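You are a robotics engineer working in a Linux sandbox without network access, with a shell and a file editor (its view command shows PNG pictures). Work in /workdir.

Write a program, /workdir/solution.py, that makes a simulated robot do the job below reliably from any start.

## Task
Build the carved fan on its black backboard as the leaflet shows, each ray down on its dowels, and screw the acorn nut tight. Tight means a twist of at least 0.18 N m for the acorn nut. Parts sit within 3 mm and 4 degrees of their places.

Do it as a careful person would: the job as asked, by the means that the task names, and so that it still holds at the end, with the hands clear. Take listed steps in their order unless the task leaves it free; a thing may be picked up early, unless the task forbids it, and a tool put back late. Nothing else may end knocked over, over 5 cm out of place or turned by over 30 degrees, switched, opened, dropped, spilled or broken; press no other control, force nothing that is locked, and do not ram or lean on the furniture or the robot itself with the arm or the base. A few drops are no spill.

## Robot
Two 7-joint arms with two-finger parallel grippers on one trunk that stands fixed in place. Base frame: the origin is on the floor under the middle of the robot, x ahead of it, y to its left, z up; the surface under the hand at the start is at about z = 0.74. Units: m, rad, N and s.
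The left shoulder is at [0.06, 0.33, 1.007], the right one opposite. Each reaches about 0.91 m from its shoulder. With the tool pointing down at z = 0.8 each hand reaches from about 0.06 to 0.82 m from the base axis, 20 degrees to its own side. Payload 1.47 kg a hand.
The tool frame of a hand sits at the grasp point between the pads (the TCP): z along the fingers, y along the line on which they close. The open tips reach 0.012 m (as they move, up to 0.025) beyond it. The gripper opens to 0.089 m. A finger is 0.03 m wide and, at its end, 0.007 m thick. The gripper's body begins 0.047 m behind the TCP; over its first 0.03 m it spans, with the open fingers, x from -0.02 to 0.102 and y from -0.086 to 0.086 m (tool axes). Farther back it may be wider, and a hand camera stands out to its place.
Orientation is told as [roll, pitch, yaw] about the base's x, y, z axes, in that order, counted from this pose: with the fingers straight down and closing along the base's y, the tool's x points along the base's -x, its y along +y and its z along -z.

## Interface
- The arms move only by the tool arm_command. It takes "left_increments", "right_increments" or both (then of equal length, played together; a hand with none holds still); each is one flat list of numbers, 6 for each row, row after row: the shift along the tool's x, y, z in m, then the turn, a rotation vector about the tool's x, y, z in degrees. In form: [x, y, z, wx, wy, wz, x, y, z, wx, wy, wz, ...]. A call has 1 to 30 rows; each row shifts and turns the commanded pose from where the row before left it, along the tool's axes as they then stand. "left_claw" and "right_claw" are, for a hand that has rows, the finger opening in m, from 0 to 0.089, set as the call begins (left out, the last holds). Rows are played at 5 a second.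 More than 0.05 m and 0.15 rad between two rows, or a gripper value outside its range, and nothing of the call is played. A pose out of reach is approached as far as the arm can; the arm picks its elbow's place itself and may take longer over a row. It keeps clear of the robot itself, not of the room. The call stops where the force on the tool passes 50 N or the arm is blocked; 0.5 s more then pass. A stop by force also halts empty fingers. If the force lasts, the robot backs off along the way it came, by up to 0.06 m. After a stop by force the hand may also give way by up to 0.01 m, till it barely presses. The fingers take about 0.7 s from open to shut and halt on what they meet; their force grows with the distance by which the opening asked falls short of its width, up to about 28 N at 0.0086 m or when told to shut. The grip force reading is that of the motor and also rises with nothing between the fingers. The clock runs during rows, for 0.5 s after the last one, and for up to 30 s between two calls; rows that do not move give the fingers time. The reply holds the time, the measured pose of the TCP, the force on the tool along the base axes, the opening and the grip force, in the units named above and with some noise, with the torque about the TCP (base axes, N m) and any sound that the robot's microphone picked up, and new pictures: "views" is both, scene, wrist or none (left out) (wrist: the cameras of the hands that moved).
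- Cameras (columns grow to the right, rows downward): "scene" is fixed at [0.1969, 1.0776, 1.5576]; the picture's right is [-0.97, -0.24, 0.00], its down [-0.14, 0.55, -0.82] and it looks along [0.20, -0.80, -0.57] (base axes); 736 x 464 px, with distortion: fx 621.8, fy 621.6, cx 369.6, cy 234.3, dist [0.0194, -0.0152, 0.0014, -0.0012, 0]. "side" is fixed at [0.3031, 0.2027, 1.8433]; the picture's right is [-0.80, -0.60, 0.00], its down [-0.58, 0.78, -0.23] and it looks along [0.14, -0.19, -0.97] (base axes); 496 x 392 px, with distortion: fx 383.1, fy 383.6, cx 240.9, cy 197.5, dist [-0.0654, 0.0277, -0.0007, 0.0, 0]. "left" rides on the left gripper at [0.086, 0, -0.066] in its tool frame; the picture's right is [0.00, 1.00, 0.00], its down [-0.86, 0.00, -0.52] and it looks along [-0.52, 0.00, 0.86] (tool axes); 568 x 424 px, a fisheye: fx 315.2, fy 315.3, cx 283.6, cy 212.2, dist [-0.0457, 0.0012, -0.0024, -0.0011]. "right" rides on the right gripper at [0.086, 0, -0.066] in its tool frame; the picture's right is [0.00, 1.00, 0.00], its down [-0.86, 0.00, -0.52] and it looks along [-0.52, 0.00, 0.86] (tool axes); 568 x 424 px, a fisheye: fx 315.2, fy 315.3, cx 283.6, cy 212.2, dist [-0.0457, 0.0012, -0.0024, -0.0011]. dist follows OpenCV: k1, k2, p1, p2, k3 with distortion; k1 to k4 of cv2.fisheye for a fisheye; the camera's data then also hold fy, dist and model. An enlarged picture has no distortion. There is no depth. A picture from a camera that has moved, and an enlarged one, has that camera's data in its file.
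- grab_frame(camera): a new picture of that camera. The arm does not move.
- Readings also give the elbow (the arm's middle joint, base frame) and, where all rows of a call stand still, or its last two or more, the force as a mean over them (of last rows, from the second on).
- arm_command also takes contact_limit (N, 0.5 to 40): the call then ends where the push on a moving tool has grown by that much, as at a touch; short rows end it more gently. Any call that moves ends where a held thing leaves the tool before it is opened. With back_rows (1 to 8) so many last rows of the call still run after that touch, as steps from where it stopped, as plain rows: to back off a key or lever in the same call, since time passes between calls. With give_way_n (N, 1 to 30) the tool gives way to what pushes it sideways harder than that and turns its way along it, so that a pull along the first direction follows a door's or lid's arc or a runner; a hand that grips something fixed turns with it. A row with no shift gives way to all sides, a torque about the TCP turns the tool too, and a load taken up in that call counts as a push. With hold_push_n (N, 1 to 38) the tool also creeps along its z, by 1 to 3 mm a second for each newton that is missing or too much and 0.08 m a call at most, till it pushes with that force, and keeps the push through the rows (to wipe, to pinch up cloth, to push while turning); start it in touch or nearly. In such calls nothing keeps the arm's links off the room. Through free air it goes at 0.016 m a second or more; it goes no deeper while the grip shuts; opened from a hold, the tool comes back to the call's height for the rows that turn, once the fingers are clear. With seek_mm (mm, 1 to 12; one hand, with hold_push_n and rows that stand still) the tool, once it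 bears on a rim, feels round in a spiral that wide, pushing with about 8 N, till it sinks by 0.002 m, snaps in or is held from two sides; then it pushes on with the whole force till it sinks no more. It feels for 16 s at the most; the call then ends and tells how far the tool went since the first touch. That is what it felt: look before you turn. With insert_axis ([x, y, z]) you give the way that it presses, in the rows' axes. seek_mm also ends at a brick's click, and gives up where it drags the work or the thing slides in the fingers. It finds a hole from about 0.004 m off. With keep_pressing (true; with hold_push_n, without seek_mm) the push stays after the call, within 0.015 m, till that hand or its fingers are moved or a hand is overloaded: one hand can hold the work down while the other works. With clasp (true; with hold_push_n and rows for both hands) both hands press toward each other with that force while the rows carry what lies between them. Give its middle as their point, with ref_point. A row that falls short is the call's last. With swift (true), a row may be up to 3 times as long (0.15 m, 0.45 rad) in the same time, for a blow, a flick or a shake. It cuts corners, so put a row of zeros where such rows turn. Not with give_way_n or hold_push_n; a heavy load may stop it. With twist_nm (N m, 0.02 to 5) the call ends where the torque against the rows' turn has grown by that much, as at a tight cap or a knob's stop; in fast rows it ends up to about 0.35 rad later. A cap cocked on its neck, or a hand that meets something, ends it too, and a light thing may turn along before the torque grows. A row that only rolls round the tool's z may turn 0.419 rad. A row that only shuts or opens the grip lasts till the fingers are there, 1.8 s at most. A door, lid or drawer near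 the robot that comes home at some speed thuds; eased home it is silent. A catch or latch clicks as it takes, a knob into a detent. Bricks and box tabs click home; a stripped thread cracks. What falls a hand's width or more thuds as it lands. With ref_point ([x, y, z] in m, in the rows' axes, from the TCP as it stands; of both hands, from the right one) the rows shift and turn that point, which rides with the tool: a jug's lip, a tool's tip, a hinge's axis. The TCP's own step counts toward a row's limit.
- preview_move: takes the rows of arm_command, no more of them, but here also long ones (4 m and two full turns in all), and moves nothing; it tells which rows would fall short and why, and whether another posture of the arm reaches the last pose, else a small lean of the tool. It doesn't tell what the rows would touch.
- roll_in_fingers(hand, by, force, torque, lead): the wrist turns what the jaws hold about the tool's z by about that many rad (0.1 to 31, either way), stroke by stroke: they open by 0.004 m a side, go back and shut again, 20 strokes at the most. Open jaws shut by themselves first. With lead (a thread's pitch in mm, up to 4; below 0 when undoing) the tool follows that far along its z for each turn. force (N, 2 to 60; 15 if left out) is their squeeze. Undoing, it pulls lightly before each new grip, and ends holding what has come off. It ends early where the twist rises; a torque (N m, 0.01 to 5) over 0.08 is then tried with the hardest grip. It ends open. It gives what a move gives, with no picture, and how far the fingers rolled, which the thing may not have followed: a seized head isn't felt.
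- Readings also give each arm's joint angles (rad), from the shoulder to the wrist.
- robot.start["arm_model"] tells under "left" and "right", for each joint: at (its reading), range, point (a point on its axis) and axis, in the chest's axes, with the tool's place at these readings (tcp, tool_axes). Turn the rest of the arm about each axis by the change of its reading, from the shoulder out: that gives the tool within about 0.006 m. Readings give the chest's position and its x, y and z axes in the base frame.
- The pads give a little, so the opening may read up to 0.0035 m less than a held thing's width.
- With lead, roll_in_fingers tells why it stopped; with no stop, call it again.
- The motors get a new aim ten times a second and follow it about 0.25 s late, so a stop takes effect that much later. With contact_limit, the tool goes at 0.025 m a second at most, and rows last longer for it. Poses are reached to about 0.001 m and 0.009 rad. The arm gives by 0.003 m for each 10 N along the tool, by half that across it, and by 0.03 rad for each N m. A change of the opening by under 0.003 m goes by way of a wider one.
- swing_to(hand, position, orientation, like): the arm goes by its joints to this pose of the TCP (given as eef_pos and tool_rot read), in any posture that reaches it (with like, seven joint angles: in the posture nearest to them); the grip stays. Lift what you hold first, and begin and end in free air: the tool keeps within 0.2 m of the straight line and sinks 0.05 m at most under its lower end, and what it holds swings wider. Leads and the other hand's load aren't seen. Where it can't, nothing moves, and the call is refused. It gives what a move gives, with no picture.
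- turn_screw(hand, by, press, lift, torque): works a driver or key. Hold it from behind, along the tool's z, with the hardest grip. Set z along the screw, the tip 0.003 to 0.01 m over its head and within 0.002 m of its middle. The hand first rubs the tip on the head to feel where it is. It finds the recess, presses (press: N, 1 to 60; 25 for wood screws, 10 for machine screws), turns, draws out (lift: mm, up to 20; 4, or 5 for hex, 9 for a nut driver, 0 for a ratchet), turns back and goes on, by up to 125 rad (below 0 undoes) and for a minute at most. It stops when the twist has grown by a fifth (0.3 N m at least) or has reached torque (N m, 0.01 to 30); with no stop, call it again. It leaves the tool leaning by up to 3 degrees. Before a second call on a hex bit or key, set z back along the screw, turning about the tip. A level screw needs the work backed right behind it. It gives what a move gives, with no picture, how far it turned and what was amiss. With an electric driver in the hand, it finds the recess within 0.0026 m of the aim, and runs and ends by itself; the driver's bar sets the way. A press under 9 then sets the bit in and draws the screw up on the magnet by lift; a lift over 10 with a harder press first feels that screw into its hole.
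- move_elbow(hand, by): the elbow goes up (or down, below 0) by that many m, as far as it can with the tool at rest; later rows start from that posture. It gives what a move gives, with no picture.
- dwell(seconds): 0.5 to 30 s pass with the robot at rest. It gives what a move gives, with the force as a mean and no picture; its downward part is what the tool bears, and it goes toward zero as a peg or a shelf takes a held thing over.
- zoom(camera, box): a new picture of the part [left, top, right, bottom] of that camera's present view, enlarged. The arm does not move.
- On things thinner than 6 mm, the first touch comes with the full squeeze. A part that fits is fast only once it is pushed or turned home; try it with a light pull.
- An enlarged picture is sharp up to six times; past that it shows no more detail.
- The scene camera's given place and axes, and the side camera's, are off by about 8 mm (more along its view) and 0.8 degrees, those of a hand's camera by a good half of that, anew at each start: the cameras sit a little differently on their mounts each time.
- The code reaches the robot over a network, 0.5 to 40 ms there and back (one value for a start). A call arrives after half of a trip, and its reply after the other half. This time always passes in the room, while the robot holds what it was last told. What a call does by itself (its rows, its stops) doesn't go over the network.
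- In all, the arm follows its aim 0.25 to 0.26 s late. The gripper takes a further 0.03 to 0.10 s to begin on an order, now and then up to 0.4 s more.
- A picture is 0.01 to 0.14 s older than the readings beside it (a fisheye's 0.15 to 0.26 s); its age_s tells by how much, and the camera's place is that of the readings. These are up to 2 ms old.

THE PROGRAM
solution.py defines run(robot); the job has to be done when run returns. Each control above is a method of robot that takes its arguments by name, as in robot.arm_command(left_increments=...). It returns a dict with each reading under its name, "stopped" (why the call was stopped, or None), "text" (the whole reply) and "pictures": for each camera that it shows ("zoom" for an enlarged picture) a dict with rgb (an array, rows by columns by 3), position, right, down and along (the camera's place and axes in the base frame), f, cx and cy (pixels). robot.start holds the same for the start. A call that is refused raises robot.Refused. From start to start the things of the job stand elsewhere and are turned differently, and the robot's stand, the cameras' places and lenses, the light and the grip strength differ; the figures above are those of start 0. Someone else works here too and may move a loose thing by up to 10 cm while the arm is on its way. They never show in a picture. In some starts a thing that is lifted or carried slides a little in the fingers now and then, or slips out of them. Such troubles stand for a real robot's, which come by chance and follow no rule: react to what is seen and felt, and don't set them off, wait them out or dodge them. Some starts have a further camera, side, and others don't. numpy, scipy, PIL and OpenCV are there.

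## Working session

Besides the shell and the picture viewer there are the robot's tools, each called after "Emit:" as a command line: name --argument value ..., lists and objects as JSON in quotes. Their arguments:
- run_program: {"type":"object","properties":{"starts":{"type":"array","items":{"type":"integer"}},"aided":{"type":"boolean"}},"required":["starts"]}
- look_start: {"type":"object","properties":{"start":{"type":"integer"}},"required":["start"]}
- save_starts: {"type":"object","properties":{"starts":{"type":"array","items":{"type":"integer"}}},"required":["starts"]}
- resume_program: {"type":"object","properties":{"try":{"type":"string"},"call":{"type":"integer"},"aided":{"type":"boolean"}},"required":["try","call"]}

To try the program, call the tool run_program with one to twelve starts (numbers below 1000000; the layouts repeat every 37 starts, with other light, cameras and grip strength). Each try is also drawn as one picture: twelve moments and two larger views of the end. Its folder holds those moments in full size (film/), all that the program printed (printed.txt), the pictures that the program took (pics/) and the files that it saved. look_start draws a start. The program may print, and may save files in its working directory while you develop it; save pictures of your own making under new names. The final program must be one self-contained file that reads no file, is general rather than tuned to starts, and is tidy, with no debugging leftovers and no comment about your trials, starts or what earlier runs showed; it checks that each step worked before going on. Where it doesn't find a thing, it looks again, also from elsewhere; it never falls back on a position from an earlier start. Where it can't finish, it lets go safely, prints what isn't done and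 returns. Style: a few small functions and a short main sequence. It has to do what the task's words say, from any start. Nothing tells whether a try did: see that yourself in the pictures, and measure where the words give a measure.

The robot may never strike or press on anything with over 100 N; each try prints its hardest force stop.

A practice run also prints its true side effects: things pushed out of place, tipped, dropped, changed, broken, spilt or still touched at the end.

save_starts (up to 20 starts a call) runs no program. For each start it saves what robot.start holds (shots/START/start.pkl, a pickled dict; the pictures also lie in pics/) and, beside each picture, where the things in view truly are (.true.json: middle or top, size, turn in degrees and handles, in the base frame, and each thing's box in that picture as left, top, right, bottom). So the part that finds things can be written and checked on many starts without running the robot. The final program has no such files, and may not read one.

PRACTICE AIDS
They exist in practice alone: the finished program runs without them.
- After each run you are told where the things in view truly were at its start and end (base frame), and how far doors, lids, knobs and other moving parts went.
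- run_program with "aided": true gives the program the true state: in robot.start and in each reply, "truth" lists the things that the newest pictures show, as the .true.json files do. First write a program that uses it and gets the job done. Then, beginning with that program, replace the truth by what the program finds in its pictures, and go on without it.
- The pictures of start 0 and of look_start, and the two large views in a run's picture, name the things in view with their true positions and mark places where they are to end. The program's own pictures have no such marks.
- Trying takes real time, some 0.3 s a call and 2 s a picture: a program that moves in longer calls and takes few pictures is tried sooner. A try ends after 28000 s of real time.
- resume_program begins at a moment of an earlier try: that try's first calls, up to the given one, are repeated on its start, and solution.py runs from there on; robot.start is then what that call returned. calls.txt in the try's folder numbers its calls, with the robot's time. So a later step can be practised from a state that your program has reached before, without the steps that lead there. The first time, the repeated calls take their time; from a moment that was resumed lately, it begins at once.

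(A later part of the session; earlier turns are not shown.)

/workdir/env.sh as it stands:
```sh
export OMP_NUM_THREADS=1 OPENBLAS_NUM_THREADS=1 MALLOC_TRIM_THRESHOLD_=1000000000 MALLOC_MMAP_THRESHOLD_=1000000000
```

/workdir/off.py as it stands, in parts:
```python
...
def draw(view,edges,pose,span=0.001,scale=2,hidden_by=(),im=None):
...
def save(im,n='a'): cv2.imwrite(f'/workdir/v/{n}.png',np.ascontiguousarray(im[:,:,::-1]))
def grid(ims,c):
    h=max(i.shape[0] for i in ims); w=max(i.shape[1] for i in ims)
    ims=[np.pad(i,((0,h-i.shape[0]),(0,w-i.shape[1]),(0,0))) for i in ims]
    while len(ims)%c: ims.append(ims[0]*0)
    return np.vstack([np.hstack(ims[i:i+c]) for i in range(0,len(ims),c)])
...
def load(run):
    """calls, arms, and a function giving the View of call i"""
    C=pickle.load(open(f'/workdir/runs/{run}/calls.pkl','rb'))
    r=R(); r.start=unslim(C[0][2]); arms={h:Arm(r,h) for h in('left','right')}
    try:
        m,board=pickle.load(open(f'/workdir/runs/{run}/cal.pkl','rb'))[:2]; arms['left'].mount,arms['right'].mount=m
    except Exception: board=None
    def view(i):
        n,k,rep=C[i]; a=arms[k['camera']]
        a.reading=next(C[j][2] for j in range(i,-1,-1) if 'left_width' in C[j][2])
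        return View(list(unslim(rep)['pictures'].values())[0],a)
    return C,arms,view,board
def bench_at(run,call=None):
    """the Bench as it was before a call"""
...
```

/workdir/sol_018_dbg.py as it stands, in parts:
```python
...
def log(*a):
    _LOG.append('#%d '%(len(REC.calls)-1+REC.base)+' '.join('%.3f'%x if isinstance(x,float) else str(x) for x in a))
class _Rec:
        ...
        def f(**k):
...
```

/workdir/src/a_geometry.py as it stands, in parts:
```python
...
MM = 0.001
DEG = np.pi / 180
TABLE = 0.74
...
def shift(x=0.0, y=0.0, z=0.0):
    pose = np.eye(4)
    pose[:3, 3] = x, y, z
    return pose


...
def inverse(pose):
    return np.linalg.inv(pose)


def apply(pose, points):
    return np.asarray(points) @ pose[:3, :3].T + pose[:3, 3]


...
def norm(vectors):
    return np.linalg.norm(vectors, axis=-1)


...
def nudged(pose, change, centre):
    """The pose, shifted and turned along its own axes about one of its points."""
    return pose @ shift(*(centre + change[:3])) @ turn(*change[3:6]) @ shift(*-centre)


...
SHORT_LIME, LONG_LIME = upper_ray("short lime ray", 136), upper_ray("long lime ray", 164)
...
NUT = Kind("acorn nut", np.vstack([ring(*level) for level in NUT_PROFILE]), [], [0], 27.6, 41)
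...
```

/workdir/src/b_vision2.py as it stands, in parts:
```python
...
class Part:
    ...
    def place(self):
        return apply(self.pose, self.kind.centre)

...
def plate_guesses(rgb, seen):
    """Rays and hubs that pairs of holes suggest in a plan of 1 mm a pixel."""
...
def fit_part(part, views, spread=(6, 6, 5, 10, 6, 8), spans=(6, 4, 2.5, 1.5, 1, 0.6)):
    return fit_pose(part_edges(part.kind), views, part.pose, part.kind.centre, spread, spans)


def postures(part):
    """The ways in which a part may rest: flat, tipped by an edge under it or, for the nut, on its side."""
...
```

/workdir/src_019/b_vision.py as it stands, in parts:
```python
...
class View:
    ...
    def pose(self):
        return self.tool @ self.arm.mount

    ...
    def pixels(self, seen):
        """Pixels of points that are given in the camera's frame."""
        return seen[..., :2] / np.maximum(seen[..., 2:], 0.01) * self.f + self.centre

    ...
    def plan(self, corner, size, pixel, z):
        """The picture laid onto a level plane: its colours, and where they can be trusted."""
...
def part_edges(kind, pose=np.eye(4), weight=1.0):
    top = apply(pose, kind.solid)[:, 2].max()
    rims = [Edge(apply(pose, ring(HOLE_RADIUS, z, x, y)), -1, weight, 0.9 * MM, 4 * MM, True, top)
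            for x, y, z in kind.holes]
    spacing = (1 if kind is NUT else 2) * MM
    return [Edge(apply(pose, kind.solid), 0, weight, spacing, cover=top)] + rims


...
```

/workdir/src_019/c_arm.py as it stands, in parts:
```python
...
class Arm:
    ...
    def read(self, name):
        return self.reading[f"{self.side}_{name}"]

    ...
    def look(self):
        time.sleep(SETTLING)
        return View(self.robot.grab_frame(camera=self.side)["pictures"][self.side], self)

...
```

Emit:
run_program --starts '[3,6,11,12,14]'

```text
start 3: the program ran to its end; ended at 2554 s after 1194 calls; force stops 0; side effects: none; picture: runs/020_start3/film.png
truly, at the start (base frame, m): half-round backboard middle [0.709, 0.13, 0.774], turned -90.0 degrees; shortest walnut ray middle [0.733, 0.327, 0.756], turned 0.0 degrees; short walnut ray middle [0.798, 0.492, 0.756], turned -49.0 degrees; long walnut ray middle [0.587, 0.388, 0.756], turned 0.0 degrees; longest walnut ray middle [0.594, 0.51, 0.756], turned 0.0 degrees; long walnut ray middle [0.587, 0.449, 0.756], turned 0.0 degrees; short walnut ray middle [0.58, 0.327, 0.756], turned 0.0 degrees; shortest walnut ray middle [0.733, 0.388, 0.756], turned 0.0 degrees; short lime ray middle [0.704, -0.129, 0.756], turned 0.0 degrees; middle cherry ray middle [0.529, 0.042, 0.747], turned -60.0 degrees; long lime ray middle [0.611, -0.295, 0.753], turned 161.0 degrees; long lime ray middle [0.578, -0.191, 0.756], turned 0.0 degrees; middle cherry ray middle [0.532, -0.104, 0.756], turned 28.0 degrees; short lime ray middle [0.704, -0.067, 0.756], turned 0.0 degrees; half-round hub middle [0.748, -0.222, 0.755], turned -90.0 degrees; acorn nut middle [0.832, -0.212, 0.756], turned -123.0 degrees
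truly, at the end (base frame, m): half-round backboard middle [0.706, 0.129, 0.774], turned -91.0 degrees; shortest walnut ray middle [0.632, 0.04, 0.767], turned -80.0 degrees; short walnut ray middle [0.674, 0.05, 0.767], turned -53.0 degrees; long walnut ray middle [0.71, 0.082, 0.767], turned -27.0 degrees; longest walnut ray middle [0.728, 0.128, 0.767], turned -1.0 degrees; long walnut ray middle [0.712, 0.176, 0.767], turned 25.0 degrees; short walnut ray middle [0.677, 0.209, 0.767], turned 51.0 degrees; shortest walnut ray middle [0.636, 0.222, 0.767], turned 76.0 degrees; short lime ray middle [0.652, 0.209, 0.781], turned 64.0 degrees; middle cherry ray middle [0.722, 0.04, 0.776], turned -60.0 degrees; long lime ray middle [0.717, 0.406, 0.756], turned 0.0 degrees; long lime ray middle [0.715, 0.34, 0.756], turned 0.0 degrees; middle cherry ray middle [0.679, 0.106, 0.786], turned 83.0 degrees; short lime ray middle [0.649, 0.052, 0.781], turned -68.0 degrees; half-round hub middle [0.748, -0.222, 0.755], turned -90.0 degrees; acorn nut middle [0.832, -0.212, 0.756], turned -123.0 degrees
the middle cherry ray could not be set in its place
the long lime ray could not be set in its place
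real 3868 cpu 631

start 6: the program ran to its end; ended at 2056 s after 761 calls; force stops 0; side effects: none; picture: runs/020_start6/film.png
truly, at the start (base frame, m): half-round backboard middle [0.709, 0.13, 0.774], turned -90.0 degrees; shortest walnut ray middle [0.733, 0.327, 0.756], turned 0.0 degrees; short walnut ray middle [0.74, 0.449, 0.756], turned 0.0 degrees; long walnut ray middle [0.587, 0.388, 0.756], turned 0.0 degrees; longest walnut ray middle [0.594, 0.51, 0.756], turned 0.0 degrees; long walnut ray middle [0.587, 0.449, 0.756], turned 0.0 degrees; short walnut ray middle [0.58, 0.327, 0.756], turned 0.0 degrees; shortest walnut ray middle [0.733, 0.388, 0.756], turned 0.0 degrees; short lime ray middle [0.558, -0.363, 0.747], turned 8.0 degrees; middle cherry ray middle [0.525, 0.079, 0.747], turned -108.0 degrees; long lime ray middle [0.578, -0.253, 0.756], turned 0.0 degrees; long lime ray middle [0.564, -0.141, 0.756], turned -175.0 degrees; middle cherry ray middle [0.843, -0.178, 0.747], turned 139.0 degrees; short lime ray middle [0.704, -0.067, 0.756], turned 0.0 degrees; half-round hub middle [0.748, -0.222, 0.755], turned -90.0 degrees; acorn nut middle [0.682, -0.222, 0.765], turned -90.0 degrees
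truly, at the end (base frame, m): half-round backboard middle [0.71, 0.132, 0.774], turned -90.0 degrees; shortest walnut ray middle [0.638, 0.041, 0.767], turned -78.0 degrees; short walnut ray middle [0.68, 0.053, 0.767], turned -52.0 degrees; long walnut ray middle [0.716, 0.179, 0.767], turned 25.0 degrees; longest walnut ray middle [0.733, 0.132, 0.767], turned 0.0 degrees; long walnut ray middle [0.715, 0.085, 0.767], turned -26.0 degrees; short walnut ray middle [0.681, 0.211, 0.767], turned 52.0 degrees; shortest walnut ray middle [0.639, 0.223, 0.767], turned 78.0 degrees; short lime ray middle [0.656, 0.211, 0.781], turned 66.0 degrees; middle cherry ray middle [0.692, 0.191, 0.781], turned 39.0 degrees; long lime ray middle [0.717, 0.11, 0.781], turned -13.0 degrees; long lime ray middle [0.717, 0.155, 0.781], turned 13.0 degrees; middle cherry ray middle [0.691, 0.074, 0.781], turned -39.0 degrees; short lime ray middle [0.673, -0.081, 0.762], turned -11.0 degrees; half-round hub middle [0.641, 0.133, 0.795], turned -91.0 degrees; acorn nut middle [0.639, 0.133, 0.823], turned 116.0 degrees
a short lime ray was not found
real 3087 cpu 764

start 11: the program ran to its end; ended at 1455 s after 593 calls; force stops 0; side effects: none; picture: runs/020_start11/film.png
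truly, at the start (base frame, m): half-round backboard middle [0.609, 0.03, 0.774], turned -90.0 degrees; shortest walnut ray middle [0.633, 0.227, 0.756], turned 0.0 degrees; short walnut ray middle [0.737, 0.334, 0.751], turned 96.0 degrees; long walnut ray middle [0.487, 0.288, 0.756], turned 0.0 degrees; longest walnut ray middle [0.538, 0.409, 0.756], turned -6.0 degrees; long walnut ray middle [0.453, 0.354, 0.756], turned -3.0 degrees; short walnut ray middle [0.43, 0.152, 0.752], turned 106.0 degrees; shortest walnut ray middle [0.634, 0.317, 0.756], turned -57.0 degrees; short lime ray middle [0.604, -0.232, 0.756], turned 1.0 degrees; middle cherry ray middle [0.47, -0.172, 0.756], turned 1.0 degrees; long lime ray middle [0.4, -0.363, 0.752], turned 94.0 degrees; long lime ray middle [0.475, -0.254, 0.756], turned 164.0 degrees; middle cherry ray middle [0.428, 0.004, 0.747], turned -127.0 degrees; short lime ray middle [0.603, -0.17, 0.756], turned 1.0 degrees; half-round hub middle [0.611, -0.375, 0.755], turned -111.0 degrees; acorn nut middle [0.736, -0.302, 0.756], turned -126.0 degrees
truly, at the end (base frame, m): half-round backboard middle [0.609, 0.03, 0.774], turned -90.0 degrees; shortest walnut ray middle [0.536, 0.121, 0.767], turned 78.0 degrees; short walnut ray middle [0.579, 0.109, 0.767], turned 52.0 degrees; long walnut ray middle [0.613, 0.077, 0.767], turned 26.0 degrees; longest walnut ray middle [0.631, 0.03, 0.767], turned 0.0 degrees; long walnut ray middle [0.614, -0.017, 0.767], turned -26.0 degrees; short walnut ray middle [0.579, -0.049, 0.767], turned -51.0 degrees; shortest walnut ray middle [0.537, -0.061, 0.767], turned -79.0 degrees; short lime ray middle [0.554, -0.048, 0.781], turned -65.0 degrees; middle cherry ray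 middle [0.589, -0.028, 0.781], turned -39.0 degrees; long lime ray middle [0.399, -0.363, 0.752], turned 94.0 degrees; long lime ray middle [0.615, 0.007, 0.781], turned -13.0 degrees; middle cherry ray middle [0.59, 0.088, 0.781], turned 39.0 degrees; short lime ray middle [0.553, 0.107, 0.781], turned 66.0 degrees; half-round hub middle [0.54, 0.03, 0.795], turned -90.0 degrees; acorn nut middle [0.537, 0.03, 0.823], turned -52.0 degrees
the long lime ray could not be set in its place
real 2068 cpu 429

start 12: the program ran to its end; ended at 1752 s after 655 calls; force stops 0; side effects: none; picture: runs/020_start12/film.png
truly, at the start (base frame, m): half-round backboard middle [0.71, -0.07, 0.774], turned -90.0 degrees; shortest walnut ray middle [0.79, 0.176, 0.756], turned 9.0 degrees; short walnut ray middle [0.752, 0.274, 0.756], turned -175.0 degrees; long walnut ray middle [0.587, 0.188, 0.756], turned 0.0 degrees; longest walnut ray middle [0.594, 0.31, 0.756], turned 0.0 degrees; long walnut ray middle [0.587, 0.249, 0.756], turned 0.0 degrees; short walnut ray middle [0.58, 0.127, 0.756], turned 0.0 degrees; shortest walnut ray middle [0.533, -0.078, 0.747], turned 127.0 degrees; short lime ray middle [0.828, -0.3, 0.752], turned -14.0 degrees; middle cherry ray middle [0.529, -0.206, 0.753], turned -86.0 degrees; long lime ray middle [0.586, -0.422, 0.756], turned 165.0 degrees; long lime ray middle [0.65, -0.572, 0.747], turned 179.0 degrees; middle cherry ray middle [0.571, -0.329, 0.756], turned 0.0 degrees; short lime ray middle [0.704, -0.267, 0.756], turned 0.0 degrees; half-round hub middle [0.743, -0.489, 0.753], turned -171.0 degrees; acorn nut middle [0.826, -0.396, 0.756], turned -93.0 degrees
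truly, at the end (base frame, m): half-round backboard middle [0.71, -0.07, 0.774], turned -90.0 degrees; shortest walnut ray middle [0.637, 0.021, 0.767], turned 78.0 degrees; short walnut ray middle [0.68, 0.009, 0.767], turned 52.0 degrees; long walnut ray middle [0.715, -0.116, 0.767], turned -26.0 degrees; longest walnut ray middle [0.733, -0.07, 0.767], turned 0.0 degrees; long walnut ray middle [0.715, -0.023, 0.767], turned 26.0 degrees; short walnut ray middle [0.68, -0.148, 0.767], turned -52.0 degrees; shortest walnut ray middle [0.638, -0.161, 0.767], turned -78.0 degrees; short lime ray middle [0.655, 0.008, 0.781], turned 65.0 degrees; middle cherry ray middle [0.691, -0.129, 0.781], turned -38.0 degrees; long lime ray middle [0.544, -0.06, 0.755], turned 102.0 degrees; long lime ray middle [0.666, -0.231, 0.761], turned 16.0 degrees; middle cherry ray middle [0.69, -0.011, 0.781], turned 39.0 degrees; short lime ray middle [0.654, -0.147, 0.781], turned -65.0 degrees; half-round hub middle [0.743, -0.489, 0.753], turned -171.0 degrees; acorn nut middle [0.826, -0.396, 0.756], turned -93.0 degrees
the long lime ray could not be set in its place
the long lime ray could not be set in its place
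real 2507 cpu 619

start 14: the program ran to its end; ended at 2001 s after 840 calls; force stops 0; side effects: none; picture: runs/020_start14/film.png
truly, at the start (base frame, m): half-round backboard middle [0.709, 0.08, 0.774], turned -90.0 degrees; shortest walnut ray middle [0.733, 0.277, 0.756], turned 0.0 degrees; short walnut ray middle [0.847, 0.421, 0.753], turned 177.0 degrees; long walnut ray middle [0.578, 0.325, 0.756], turned 179.0 degrees; longest walnut ray middle [0.594, 0.46, 0.756], turned 0.0 degrees; long walnut ray middle [0.587, 0.399, 0.756], turned 0.0 degrees; short walnut ray middle [0.58, 0.277, 0.756], turned 0.0 degrees; shortest walnut ray middle [0.75, 0.333, 0.756], turned -3.0 degrees; short lime ray middle [0.835, -0.165, 0.747], turned -51.0 degrees; middle cherry ray middle [0.571, -0.117, 0.756], turned 0.0 degrees; long lime ray middle [0.617, -0.35, 0.754], turned -77.0 degrees; long lime ray middle [0.578, -0.241, 0.756], turned 0.0 degrees; middle cherry ray middle [0.512, -0.35, 0.754], turned -108.0 degrees; short lime ray middle [0.704, -0.117, 0.756], turned 0.0 degrees; half-round hub middle [0.714, -0.225, 0.755], turned 166.0 degrees; acorn nut middle [0.538, -0.167, 0.765], turned 24.0 degrees
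truly, at the end (base frame, m): half-round backboard middle [0.76, 0.092, 0.774], turned -90.0 degrees; shortest walnut ray middle [0.687, 0.183, 0.767], turned 78.0 degrees; short walnut ray middle [0.573, 0.101, 0.747], turned -30.0 degrees; long walnut ray middle [0.578, 0.326, 0.756], turned 179.0 degrees; longest walnut ray middle [0.594, 0.461, 0.756], turned 0.0 degrees; long walnut ray middle [0.587, 0.4, 0.756], turned 0.0 degrees; short walnut ray middle [0.716, 0.293, 0.756], turned 0.0 degrees; shortest walnut ray middle [0.746, 0.129, 0.767], turned -67.0 degrees; short lime ray middle [0.835, -0.165, 0.747], turned -51.0 degrees; middle cherry ray middle [0.571, -0.117, 0.756], turned 0.0 degrees; long lime ray middle [0.617, -0.35, 0.754], turned -77.0 degrees; long lime ray middle [0.578, -0.241, 0.756], turned 0.0 degrees; middle cherry ray middle [0.512, -0.35, 0.754], turned -108.0 degrees; short lime ray middle [0.704, -0.117, 0.756], turned 0.0 degrees; half-round hub middle [0.714, -0.225, 0.755], turned 166.0 degrees; acorn nut middle [0.538, -0.167, 0.765], turned 24.0 degrees
the shortest walnut ray could not be set in its place
the short walnut ray could not be set in its place
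real 2950 cpu 499
```

```bash
cd /workdir; cat > rep2.py <<'E'
"""per drop: number of takes till seated"""
import sys,glob,re
for d in sorted(glob.glob(f'/workdir/runs/{sys.argv[1]}_start*')):
    L=open(d+'/log.txt').read().split('\n'); out=[]; cur=None
    for l in L:
        if 'DROP' in l: cur=[l.split()[0],l.split('DROP ')[1].split(' 0.')[0].replace(' ray','').replace('walnut','w'),'']; out.append(cur)
        if cur is None: continue
        for k,c in ((' take ','t'),('DRAG','D'),('step off','S'),('  search','.'),('NO MOVE','N'),('put down','p'),('LOST','L'),('  grip','g'),('touched','x'),('inspect','I'),('TROUBLE','!!'),('follow board','F'),('short of','s')):
            if k in l: cur[2]+=c
    print(d.split('/')[-1])
    for c in out:
        s=re.sub(r'I+(tg|\.*t.*g)?$','I',c[2])
        if not re.fullmatch(r'L\.t(gp\.t)?gI',s): print('  ',c[0],c[1],c[2][:110])
    print('   of',len(out))
E
python rep2.py 020
```

```text
020_start11
   #572 acorn nut L.tg
   of 14
020_start12
   #249 long w L.tgLs.tgItgp.tg
   #424 middle cherry L.tgL.tgIt.tg
   #470 long lime L...tN.tN.tN..tN.tN.tN..tN.tN.tN..tN.tN.tN..tN!!tgp.tg
   #575 long lime L.tN.tN.tN..tN.tND.tN..tN.tN..tN.tN.tN..tN.tND!!
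   of 13
020_start14
   #78 shortest w L.tgL.txD.txD.txD.txD.txD.txD.txD.tsxD.tN.tN.tsxD.txD.txD!!tg
   #275 short w L.tgFFp.tgp.tgp.tgp.tgp.tgp.tgp.tgp.tgp.tgp.tgp.tgp.tgp.tgp!!
   of 3
020_start3
   #83 shortest w L.txD.txD.tgItg
   #171 short w L.tg.tgFFFFFFFp.tgItg
   #290 long w L.t.tgItg
   #329 longest w L.t.tgItg
   #429 middle cherry L.tg.tg.tg.tN.t.tg.tg.tg.tg.tg.tg.tg.tg.tg!!tg
   #592 middle cherry L.txSgp.tgI.tgI.tgI.tN.tgI.tgI.tgI.tgItN.tND.tg
   #781 long lime L.tgp.tgp.tgp.tgFp.tgFFp.tgFFFp.tgFFp.tgFFFFp.tgp.tgp.tgp.tgp!!
   of 12
020_start6
   #154 short w L.txSxgItg
   #186 long w L.tD.tgItg
   #311 short lime L............tN.......t..............t..............t............t..............t...............!!tg
   #724 acorn nut L.txSgp.tg
   of 15
```

```bash
cd /workdir; f(){ sed -n "/^#$2 /,/^#$3 /p" runs/020_start$1/log.txt | grep -vE 'sight part|   board|fouling| aim |swing_to|search' | cut -c1-150 | sed 's/  */ /g' | head -$4; }; grep -n -B14 TROUBLE runs/020_start11/log.txt | grep -v search| cut -c1-150| sed 's/  */ /g' | head -12; echo 12; f 12 470 575 5;  f 12 575 700 5; echo 14; f 14 78 275 22; echo 3; f 3 429 592 16
```

```text
261-#479 take long lime ray 13 left [596.1 96.3 755.2] NO MOVE STAGE
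262-#481 not there / no move True
264-#483 take long lime ray 13 left [591. 88.4 754.6] NO MOVE STAGE
265-#485 * swing_to left None {'t': 1202.8}
266-#487 not there / no move False
267-#491 DRAG [27.2 22. 0. ] [26.4 21.9 14.4] [-1.3, -0.9, 3.7]
269-#495 take long lime ray 13 left [591.6 87.7 766. ] NO MOVE STAGE
270-#497 not there / no move True
273-#501 take long lime ray 13 left [596.3 96.5 755. ] NO MOVE STAGE
274-#503 not there / no move True
275:#503 TROUBLE the long lime ray could not be set in its place
12
#470 DROP long lime ray 0.694 [ 65.5 -118.1 79.1]
#472 LOST [ 684.2 -188.3 838.5] 0.000
#481 take long lime ray 13 right [ 696.4 -136.5 754.7] NO MOVE STAGE
#483 not there / no move True
#485 take long lime ray 13 left [691.1 5.5 753.4] NO MOVE STAGE
#575 DROP long lime ray 0.410 [-16. 3.3 80. ]
#577 LOST [602.1 -67.1 839.6] 0.000
#580 take long lime ray -13 right [ 702.4 -135.6 754.7] NO MOVE STAGE
#582 not there / no move True
#584 take long lime ray -13 right [696.6 -4.2 756.1] NO MOVE STAGE
14
#78 DROP shortest walnut ray 0.613 [57. 46.6 78. ]
#80 LOST [675.3 126.4 837.3] 0.000
#83 take shortest walnut ray -78 left [684.9 132.8 769.6] cost 2.6 
#87 fit 0.94 0.96 [684.1 132.6 771.3] tilt 20
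#90 down [-0.3 0.2 -1. ] 
#91 grip 29.2 pitch 15 cost 2.1 open 49 
#92 * STOP stopped in row 4 (left hand): the held thing left the tool; the commanded pose is now the measured one
#92 LOST [679.1 128.6 806.1] 0.000
#96 take shortest walnut ray -78 left [678.1 128.5 770.5] cost 1.7 
#100 fit 0.95 0.98 [678.1 127.8 770.6] tilt 25
#102 down [ 0. 0.1 12.5] touched
#107 DRAG [31.8 14.6 0. ] [28.3 8.1 -4.3] [-8.8, 1.0, 6.8]
#111 take shortest walnut ray -78 left [694.5 132.3 766.8] cost 3.6 
#115 fit 0.93 0.94 [693.2 132.6 770.2] tilt 26
#117 down [ 1. 1.2 16.8] touched
#122 DRAG [32.2 13.6 0. ] [28.1 4.8 -2.5] [-10.3, 1.4, 6.4]
#126 take shortest walnut ray -78 left [708.2 135.4 765.8] cost 3.4 
#130 fit 0.92 0.93 [706.9 135.2 770. ] tilt 26
#132 down [ 0.5 0.7 17.8] touched
#137 DRAG [ 13. -32.5 0. ] [ 13. -36.5 -4. ] [-0.8, 0.8, 1.4]
#141 take shortest walnut ray -78 left [709.4 132.4 768.8] cost 1.5 
#145 fit 0.96 0.86 [708.9 132. 770.4] tilt 25
3
#429 DROP middle cherry ray 0.790 [37.9 -2.6 80.8]
#431 LOST [653.8 127.6 840.7] 0.000
#434 take middle cherry ray 39 left [688.6 101. 783.7] cost 4.4 
#438 fit 1.00 0.84 [688.1 101.3 785.2] tilt 21
#440 down [ 0.1 -0.6 1.2] 
#441 grip 38.6 pitch 15 cost 3.7 open 55 
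#445 take middle cherry ray 39 left [687.3 103.9 784.3] cost 4.0 
#449 fit 0.99 0.72 [687.1 102.9 784.5] tilt 22
#451 down [-0.9 -0.5 -0.9] 
#452 grip 38.8 pitch 20 cost 3.9 open 55 
#456 take middle cherry ray 39 left [687.4 105. 784.1] cost 4.7 
#462 fit 0.97 0.75 [687. 106.1 785.5] tilt 24
#464 down [-0.3 -1.2 1.2] 
#465 grip 40.6 pitch 30 cost 4.4 open 69 
#469 take middle cherry ray 39 left [648.4 223.6 749.7] NO MOVE STAGE
#471 not there / no move True
```

```bash
cd /workdir; . env.sh; cat > shw.py <<'E'
"""python shw.py run:call ... : first zoom at/after call, with the known loose parts drawn"""
exec(open('off.py').read())
ims=[]
for a in sys.argv[1:]:
    run,call=a.split(':'); call=int(call); C=pickle.load(open(f'runs/{run}/calls.pkl','rb'))
    i=next(i for i in range(call,len(C)) if C[i][0]=='zoom' or i==call and C[i][0]=='grab_frame')
    b,C,view=bench_at(run,i+1); v=view(i); im=draw(v,part_edges(NUT),shift(z=-5),scale=1) if 0 else None
    im=((np.clip(v.rgb,0,255)/255)**.7*255).astype(np.uint8)
    for p in b.parts:
        px=v.pixels(apply(inverse(v.pose),p.body))
        if abs(px).max()<3000: cv2.polylines(im,[cv2.convexHull(px.round().astype(np.int32))],True,(0,255,0))
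    if im.shape[1]>600: im=im[:,(im.shape[1]-568)//2:][:568,:568].copy()
    cv2.putText(im,f'{run} {i}',(5,15),0,.5,(255,0,0)); ims.append(im)
save(grid(ims,min(3,len(ims))))
E
python shw.py 020_start11:500 020_start12:480 020_start12:580 020_start14:95 020_start3:436 020_start6:314
```

```text
(no output)
```

View /workdir/v/a.png

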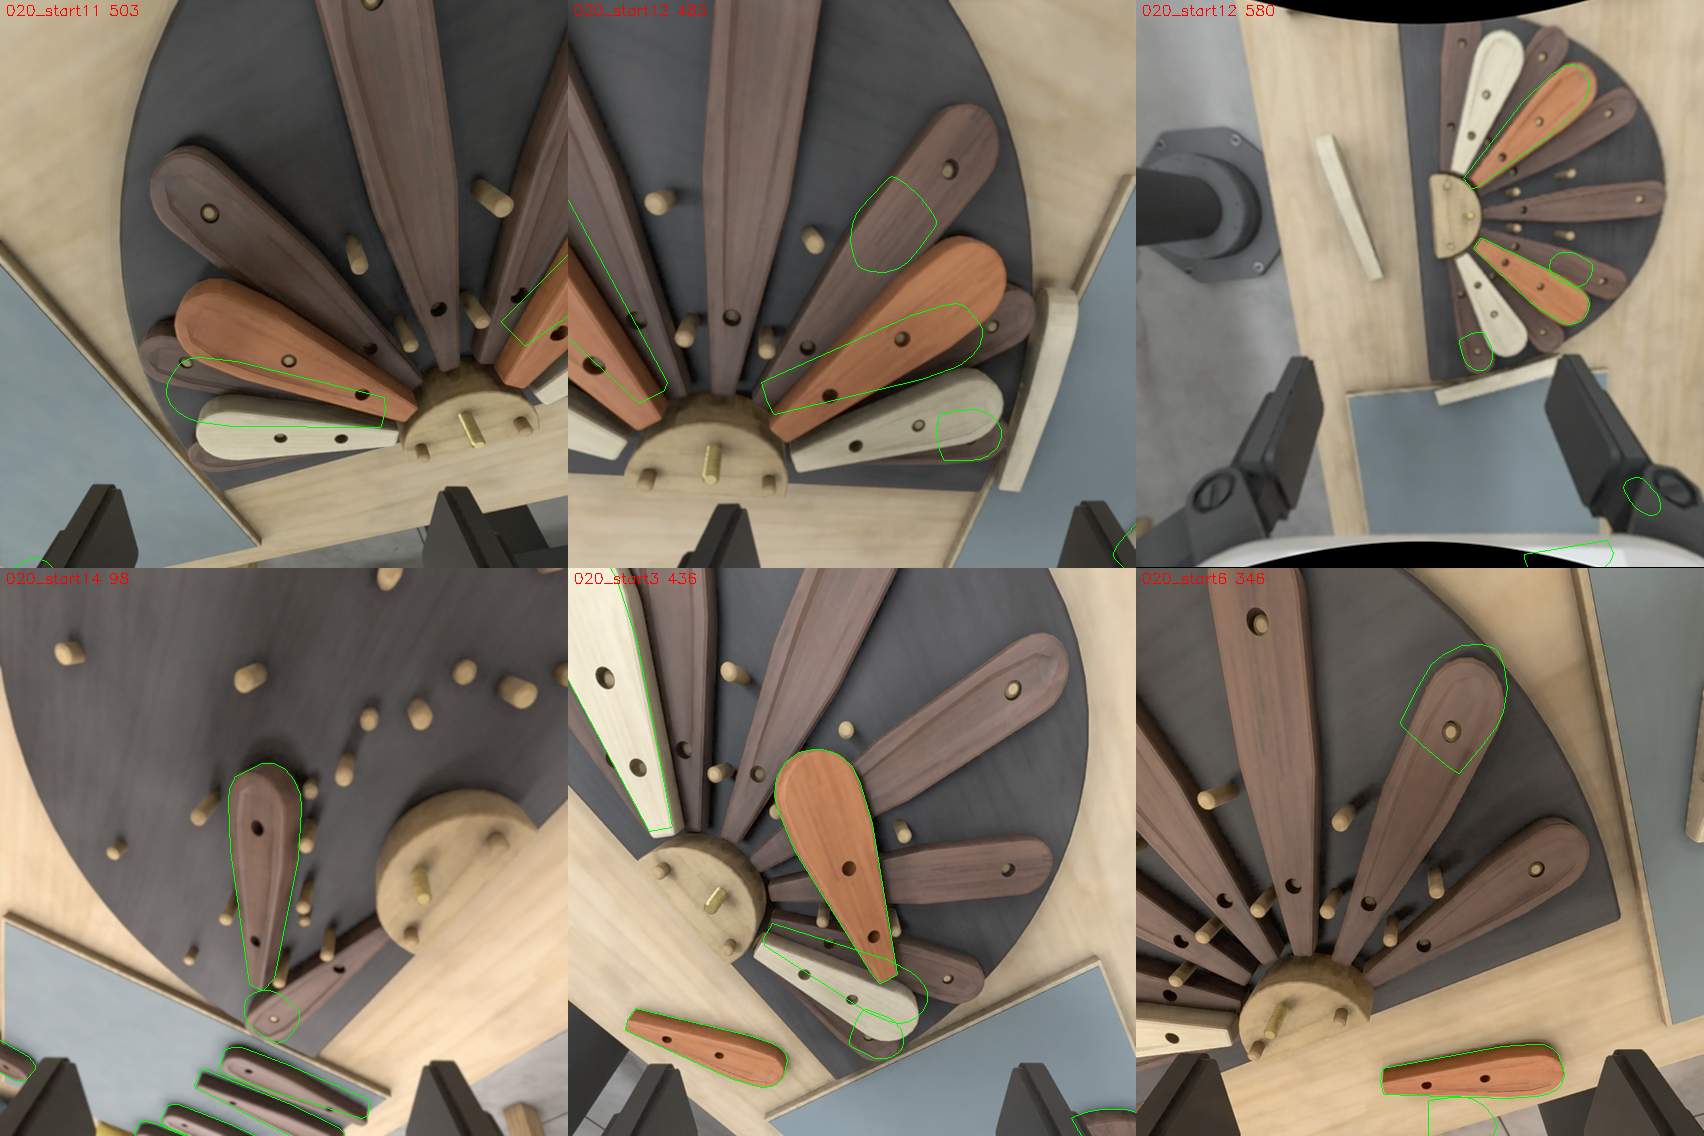

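```bash
cd /workdir; . env.sh; grep -E 'survey' runs/020_start*/log.txt | cut -c1-120; cat > t_x.py <<'E'
exec(open('off.py').read())
ims=[]
def g(v): return ((np.clip(v.rgb,0,255)/255)**.8*255).astype(np.uint8)
C,arms,view,_=load('020_start3'); ims+=[g(view(438)),g(view(462))]
C,arms,view,_=load('020_start14'); ims+=[g(view(100))]
C,arms,view,_=load('020_start11')
for i in [i for i,c in enumerate(C[:60]) if c[0]=='grab_frame']:
    v=view(i); rgb,seen=v.plan(np.array([.4,-.363])-.14,(280,280),MM,.76)
    if seen[100:180,100:180].mean()>.5:
        im=cv2.resize((np.clip(rgb,0,255)*seen[...,None]).astype(np.uint8),(568,568)); cv2.putText(im,str(i),(5,15),0,.5,(255,0,0)); ims.append(im)
save(grid(ims[:6],3))
E
python t_x.py
```

```text
(no output)
```

View /workdir/v/a.png

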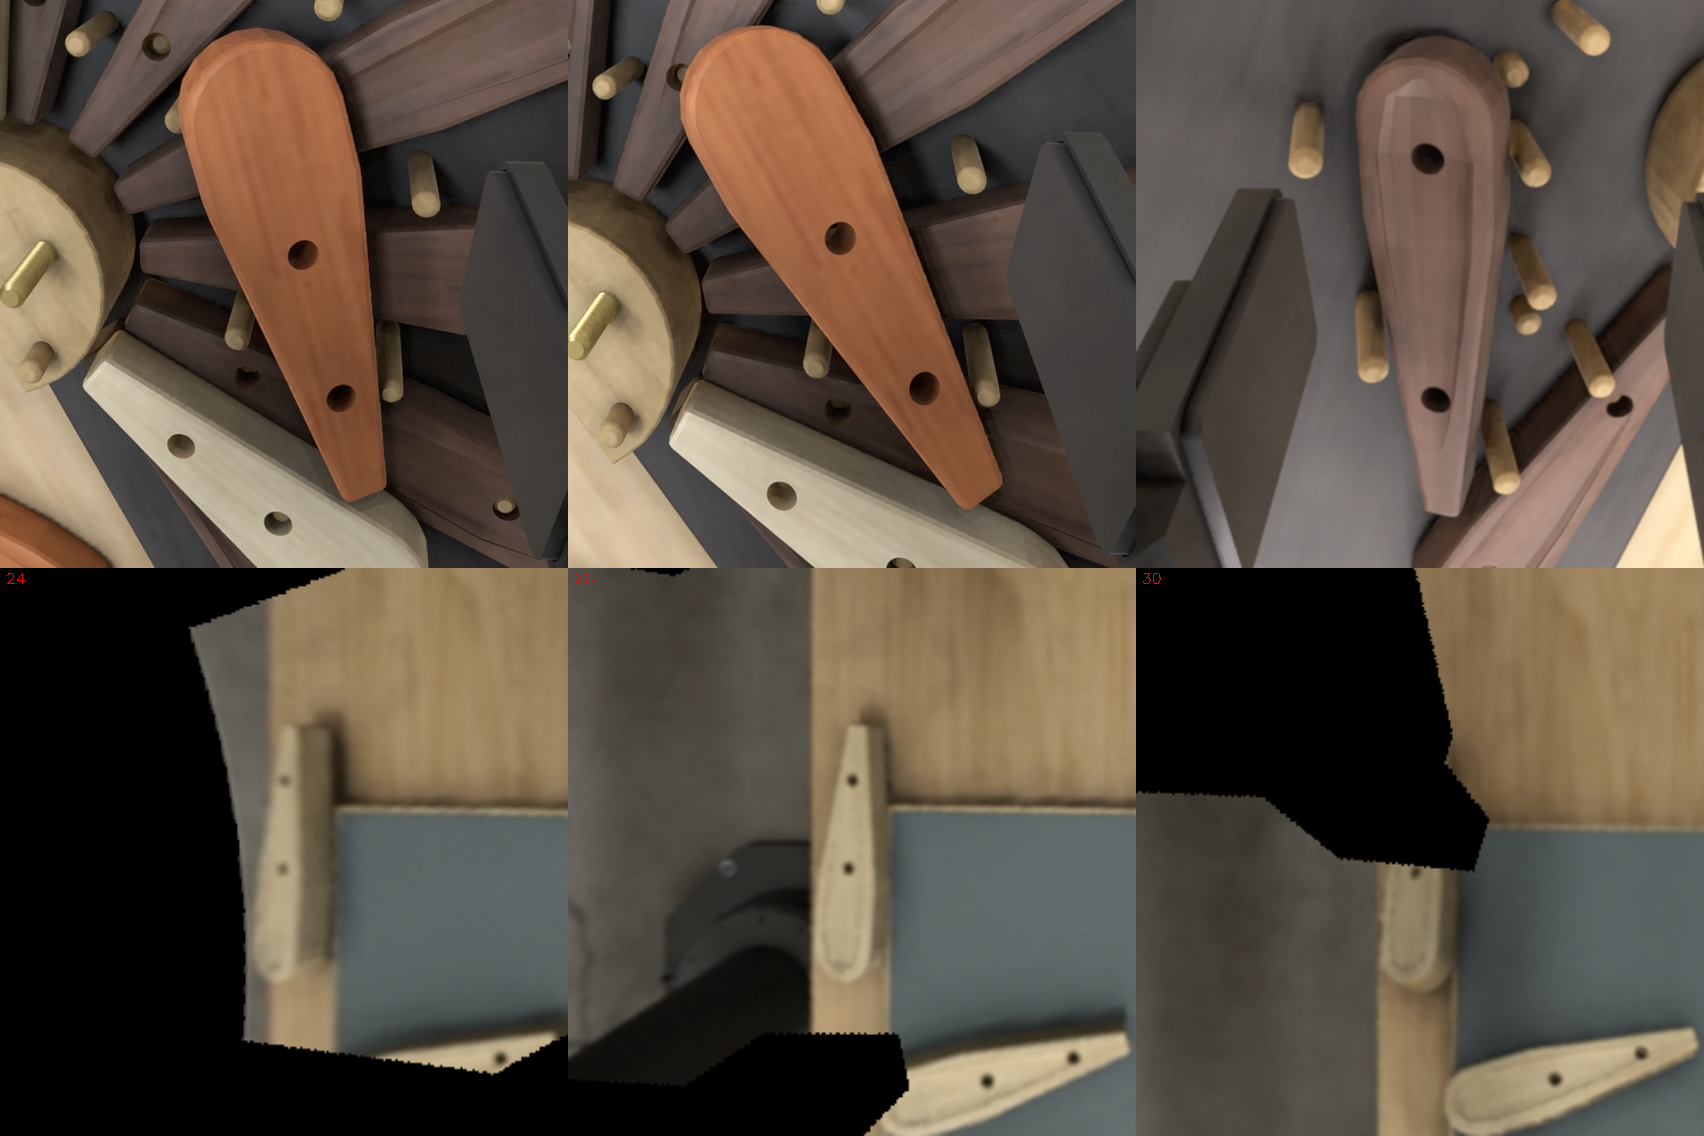

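```bash
cd /workdir; . env.sh; cat > t_x.py <<'E'
exec(open('off.py').read())
S=pickle.load(open('runs/020_start11/states.pkl','rb'))
last=None
for k in sorted(S):
    c=[(n,round(m,2),(apply(p,LONG_LIME.centre)*1000).round()) for n,p,m in S[k]['parts'] if norm(apply(p,LONG_LIME.centre)[:2]-[.4,-.363])<.04]
    if str(c)!=last: print(k,c); last=str(c)
b,C,view=bench_at('020_start11',26)
for i in (24,26):
  v=view(i); mid=np.array([.45,-.3,.74]); corner=mid[:2]-.25
  rgb,seen=v.plan(corner,(500,500),MM,TABLE+.02)
  for g in plate_guesses(rgb,seen):
    g=Part(g.kind,shift(*corner,TABLE+.006)@g.pose,g.merit)
    if norm(g.place[:2]-[.4,-.363])<.03:
        print(i,g.kind.name,round(g.merit,2),[(round(f.outline,2),round(f.holes,2)) for f in (fit_part(p,[v],spans=(6,4,2.5,1.5,1)) for p in postures(g))])
E
python t_x.py; sed -n '/^#4[4-9][0-9] /p' runs/020_start11/log.txt | grep -E 'take|DROP' | cut -c1-100 | head -8
```

```text
1 []
24 long lime ray 0.95 [(np.float64(0.89), np.float64(0.68)), (np.float64(0.68), np.float64(0.43)), (np.float64(0.87), np.float64(0.82))]
24 middle cherry ray 0.78 [(np.float64(0.25), np.float64(0.62)), (np.float64(0.27), np.float64(0.38)), (np.float64(0.52), np.float64(0.44))]
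24 long lime ray 0.76 [(np.float64(0.31), np.float64(0.45)), (np.float64(0.42), np.float64(0.2)), (np.float64(0.23), np.float64(0.0))]
24 hub 0.62 [(np.float64(0.1), np.float64(0.46)), (np.float64(0.09), np.float64(0.25)), (np.float64(0.14), np.float64(0.15))]
24 shortest walnut ray 0.53 [(np.float64(0.2), np.float64(0.5)), (np.float64(0.35), np.float64(0.4)), (np.float64(0.17), np.float64(0.32))]
24 shortest walnut ray 0.52 [(np.float64(0.15), np.float64(0.44)), (np.float64(0.17), np.float64(0.41)), (np.float64(0.27), np.float64(0.15))]
24 hub 0.5 [(np.float64(0.2), np.float64(0.38)), (np.float64(0.35), np.float64(0.41)), (np.float64(0.14), np.float64(0.51))]
24 hub 0.5 [(np.float64(0.65), np.float64(0.41)), (np.float64(0.33), np.float64(0.5)), (np.float64(0.23), np.float64(0.14))]
24 hub 0.44 [(np.float64(0.47), np.float64(0.23)), (np.float64(0.33), np.float64(0.07)), (np.float64(0.19), np.float64(0.49))]
24 long lime ray 0.41 [(np.float64(0.21), np.float64(0.38)), (np.float64(0.17), np.float64(0.5)), (np.float64(0.22), np.float64(0.59))]
26 long lime ray 0.93 [(np.float64(0.77), np.float64(0.46)), (np.float64(0.36), np.float64(0.47)), (np.float64(0.75), np.float64(0.54))]
26 long lime ray 0.75 [(np.float64(0.38), np.float64(0.37)), (np.float64(0.2), np.float64(0.54)), (np.float64(0.34), np.float64(0.44))]
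26 long lime ray 0.65 [(np.float64(0.48), np.float64(0.1)), (np.float64(0.41), np.float64(0.48)), (np.float64(0.49), np.float64(0.23))]
26 long lime ray 0.64 [(np.float64(0.16), np.float64(0.47)), (np.float64(0.15), np.float64(0.5)), (np.float64(0.19), np.float64(0.55))]
26 hub 0.62 [(np.float64(0.46), np.float64(0.24)), (np.float64(0.44), np.float64(0.23)), (np.float64(0.21), np.float64(0.2))]
26 middle cherry ray 0.57 [(np.float64(0.16), np.float64(0.4)), (np.float64(0.15), np.float64(0.57)), (np.float64(0.13), np.float64(0.47))]
26 long walnut ray 0.53 [(np.float64(0.19), np.float64(0.83)), (np.float64(0.24), np.float64(0.36)), (np.float64(0.21), np.float64(0.87))]
26 hub 0.5 [(np.float64(0.09), np.float64(0.42)), (np.float64(0.15), np.float64(0.21)), (np.float64(0.15), np.float64(0.26))]
26 long walnut ray 0.46 [(np.float64(0.22), np.float64(0.8)), (np.float64(0.26), np.float64(0.42)), (np.float64(0.27), np.float64(0.83))]
#441 take long lime ray 13 right [595.5 -34.2 756.1] NO MOVE STAGE
#446 take long lime ray 13 left [589.2 105.8 753.5] NO MOVE STAGE
#454 take long lime ray 13 left [597.4  96.5 755.2] NO MOVE STAGE
#460 take long lime ray 13 left [596.4  96.5 754.4] NO MOVE STAGE
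#466 take long lime ray 13 left [598.1  97.  753.3] NO MOVE STAGE
#471 take long lime ray 13 right [597.2 -33.9 756.3] NO MOVE STAGE
#479 take long lime ray 13 left [596.1  96.3 755.2] NO MOVE STAGE
#483 take long lime ray 13 left [591.   88.4 754.6] NO MOVE STAGE
```

```bash
cd /workdir; . env.sh; cat > t_x.py <<'E'
exec(open('off.py').read())
b,C,view=bench_at('020_start11',26)
ims=[]
for i in (24,26):
  v=view(i); mid=np.array([.45,-.3,.74]); corner=mid[:2]-.25
  rgb,seen=v.plan(corner,(500,500),MM,TABLE+.02)
  for g in plate_guesses(rgb,seen):
    g=Part(g.kind,shift(*corner,TABLE+.006)@g.pose,g.merit)
    if norm(g.place[:2]-[.4,-.363])<.03:
        for roll in (22,0,-22,-40):
            p=Part(g.kind,nudged(g.pose,np.r_[0,0,0,roll*DEG,0,0],g.kind.holes[0])); t=time.time()
            f=fit_part(p,[v],spans=(6,4,2.5,1.5,1)); t=time.time()-t; f2=fit_part(Part(g.kind,f.pose),[v],spans=(4,2.5,1.5,1))
            print(i,roll,'%.2f %.2f -> %.2f %.2f'%(f.outline,f.holes,f2.outline,f2.holes),np.arcsin(f2.pose[2,:2])/DEG,apply(f2.pose,g.kind.centre)*1000,'%.3f'%t)
            if roll==-22:
                im=draw(v,part_edges(g.kind),f2.pose,scale=4); c=(v.pixels(apply(inverse(v.pose),g.place[None]))[0]*4).astype(int); ims.append(im[max(0,c[1]-250):c[1]+250,max(0,c[0]-300):c[0]+300])
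        break
save(grid(ims,2))
E
python t_x.py
```

```text
24 22 0.68 0.43 -> 0.70 0.43 [ 3.42 16.14] [ 390.17 -361.36  747.65] 0.022
24 0 0.89 0.68 -> 0.89 0.73 [  3.6 -13.8] [ 394.1  -361.35  748.27] 0.017
24 -22 0.87 0.82 -> 0.88 0.82 [  5.44 -14.26] [ 395.35 -362.65  749.39] 0.020
24 -40 0.56 0.61 -> 0.86 0.75 [ -2.12 -22.13] [ 400.3  -362.64  755.17] 0.020
26 22 0.36 0.47 -> 0.42 0.37 [-1.03 19.64] [ 395.75 -361.88  751.31] 0.020
26 0 0.77 0.46 -> 0.75 0.50 [  2.93 -10.77] [ 397.25 -361.72  747.88] 0.020
26 -22 0.75 0.54 -> 0.74 0.46 [  2.22 -11.47] [ 397.52 -361.69  748.52] 0.019
26 -40 0.73 0.58 -> 0.76 0.58 [ -3.77 -20.23] [ 398.52 -361.61  748.83] 0.018
```

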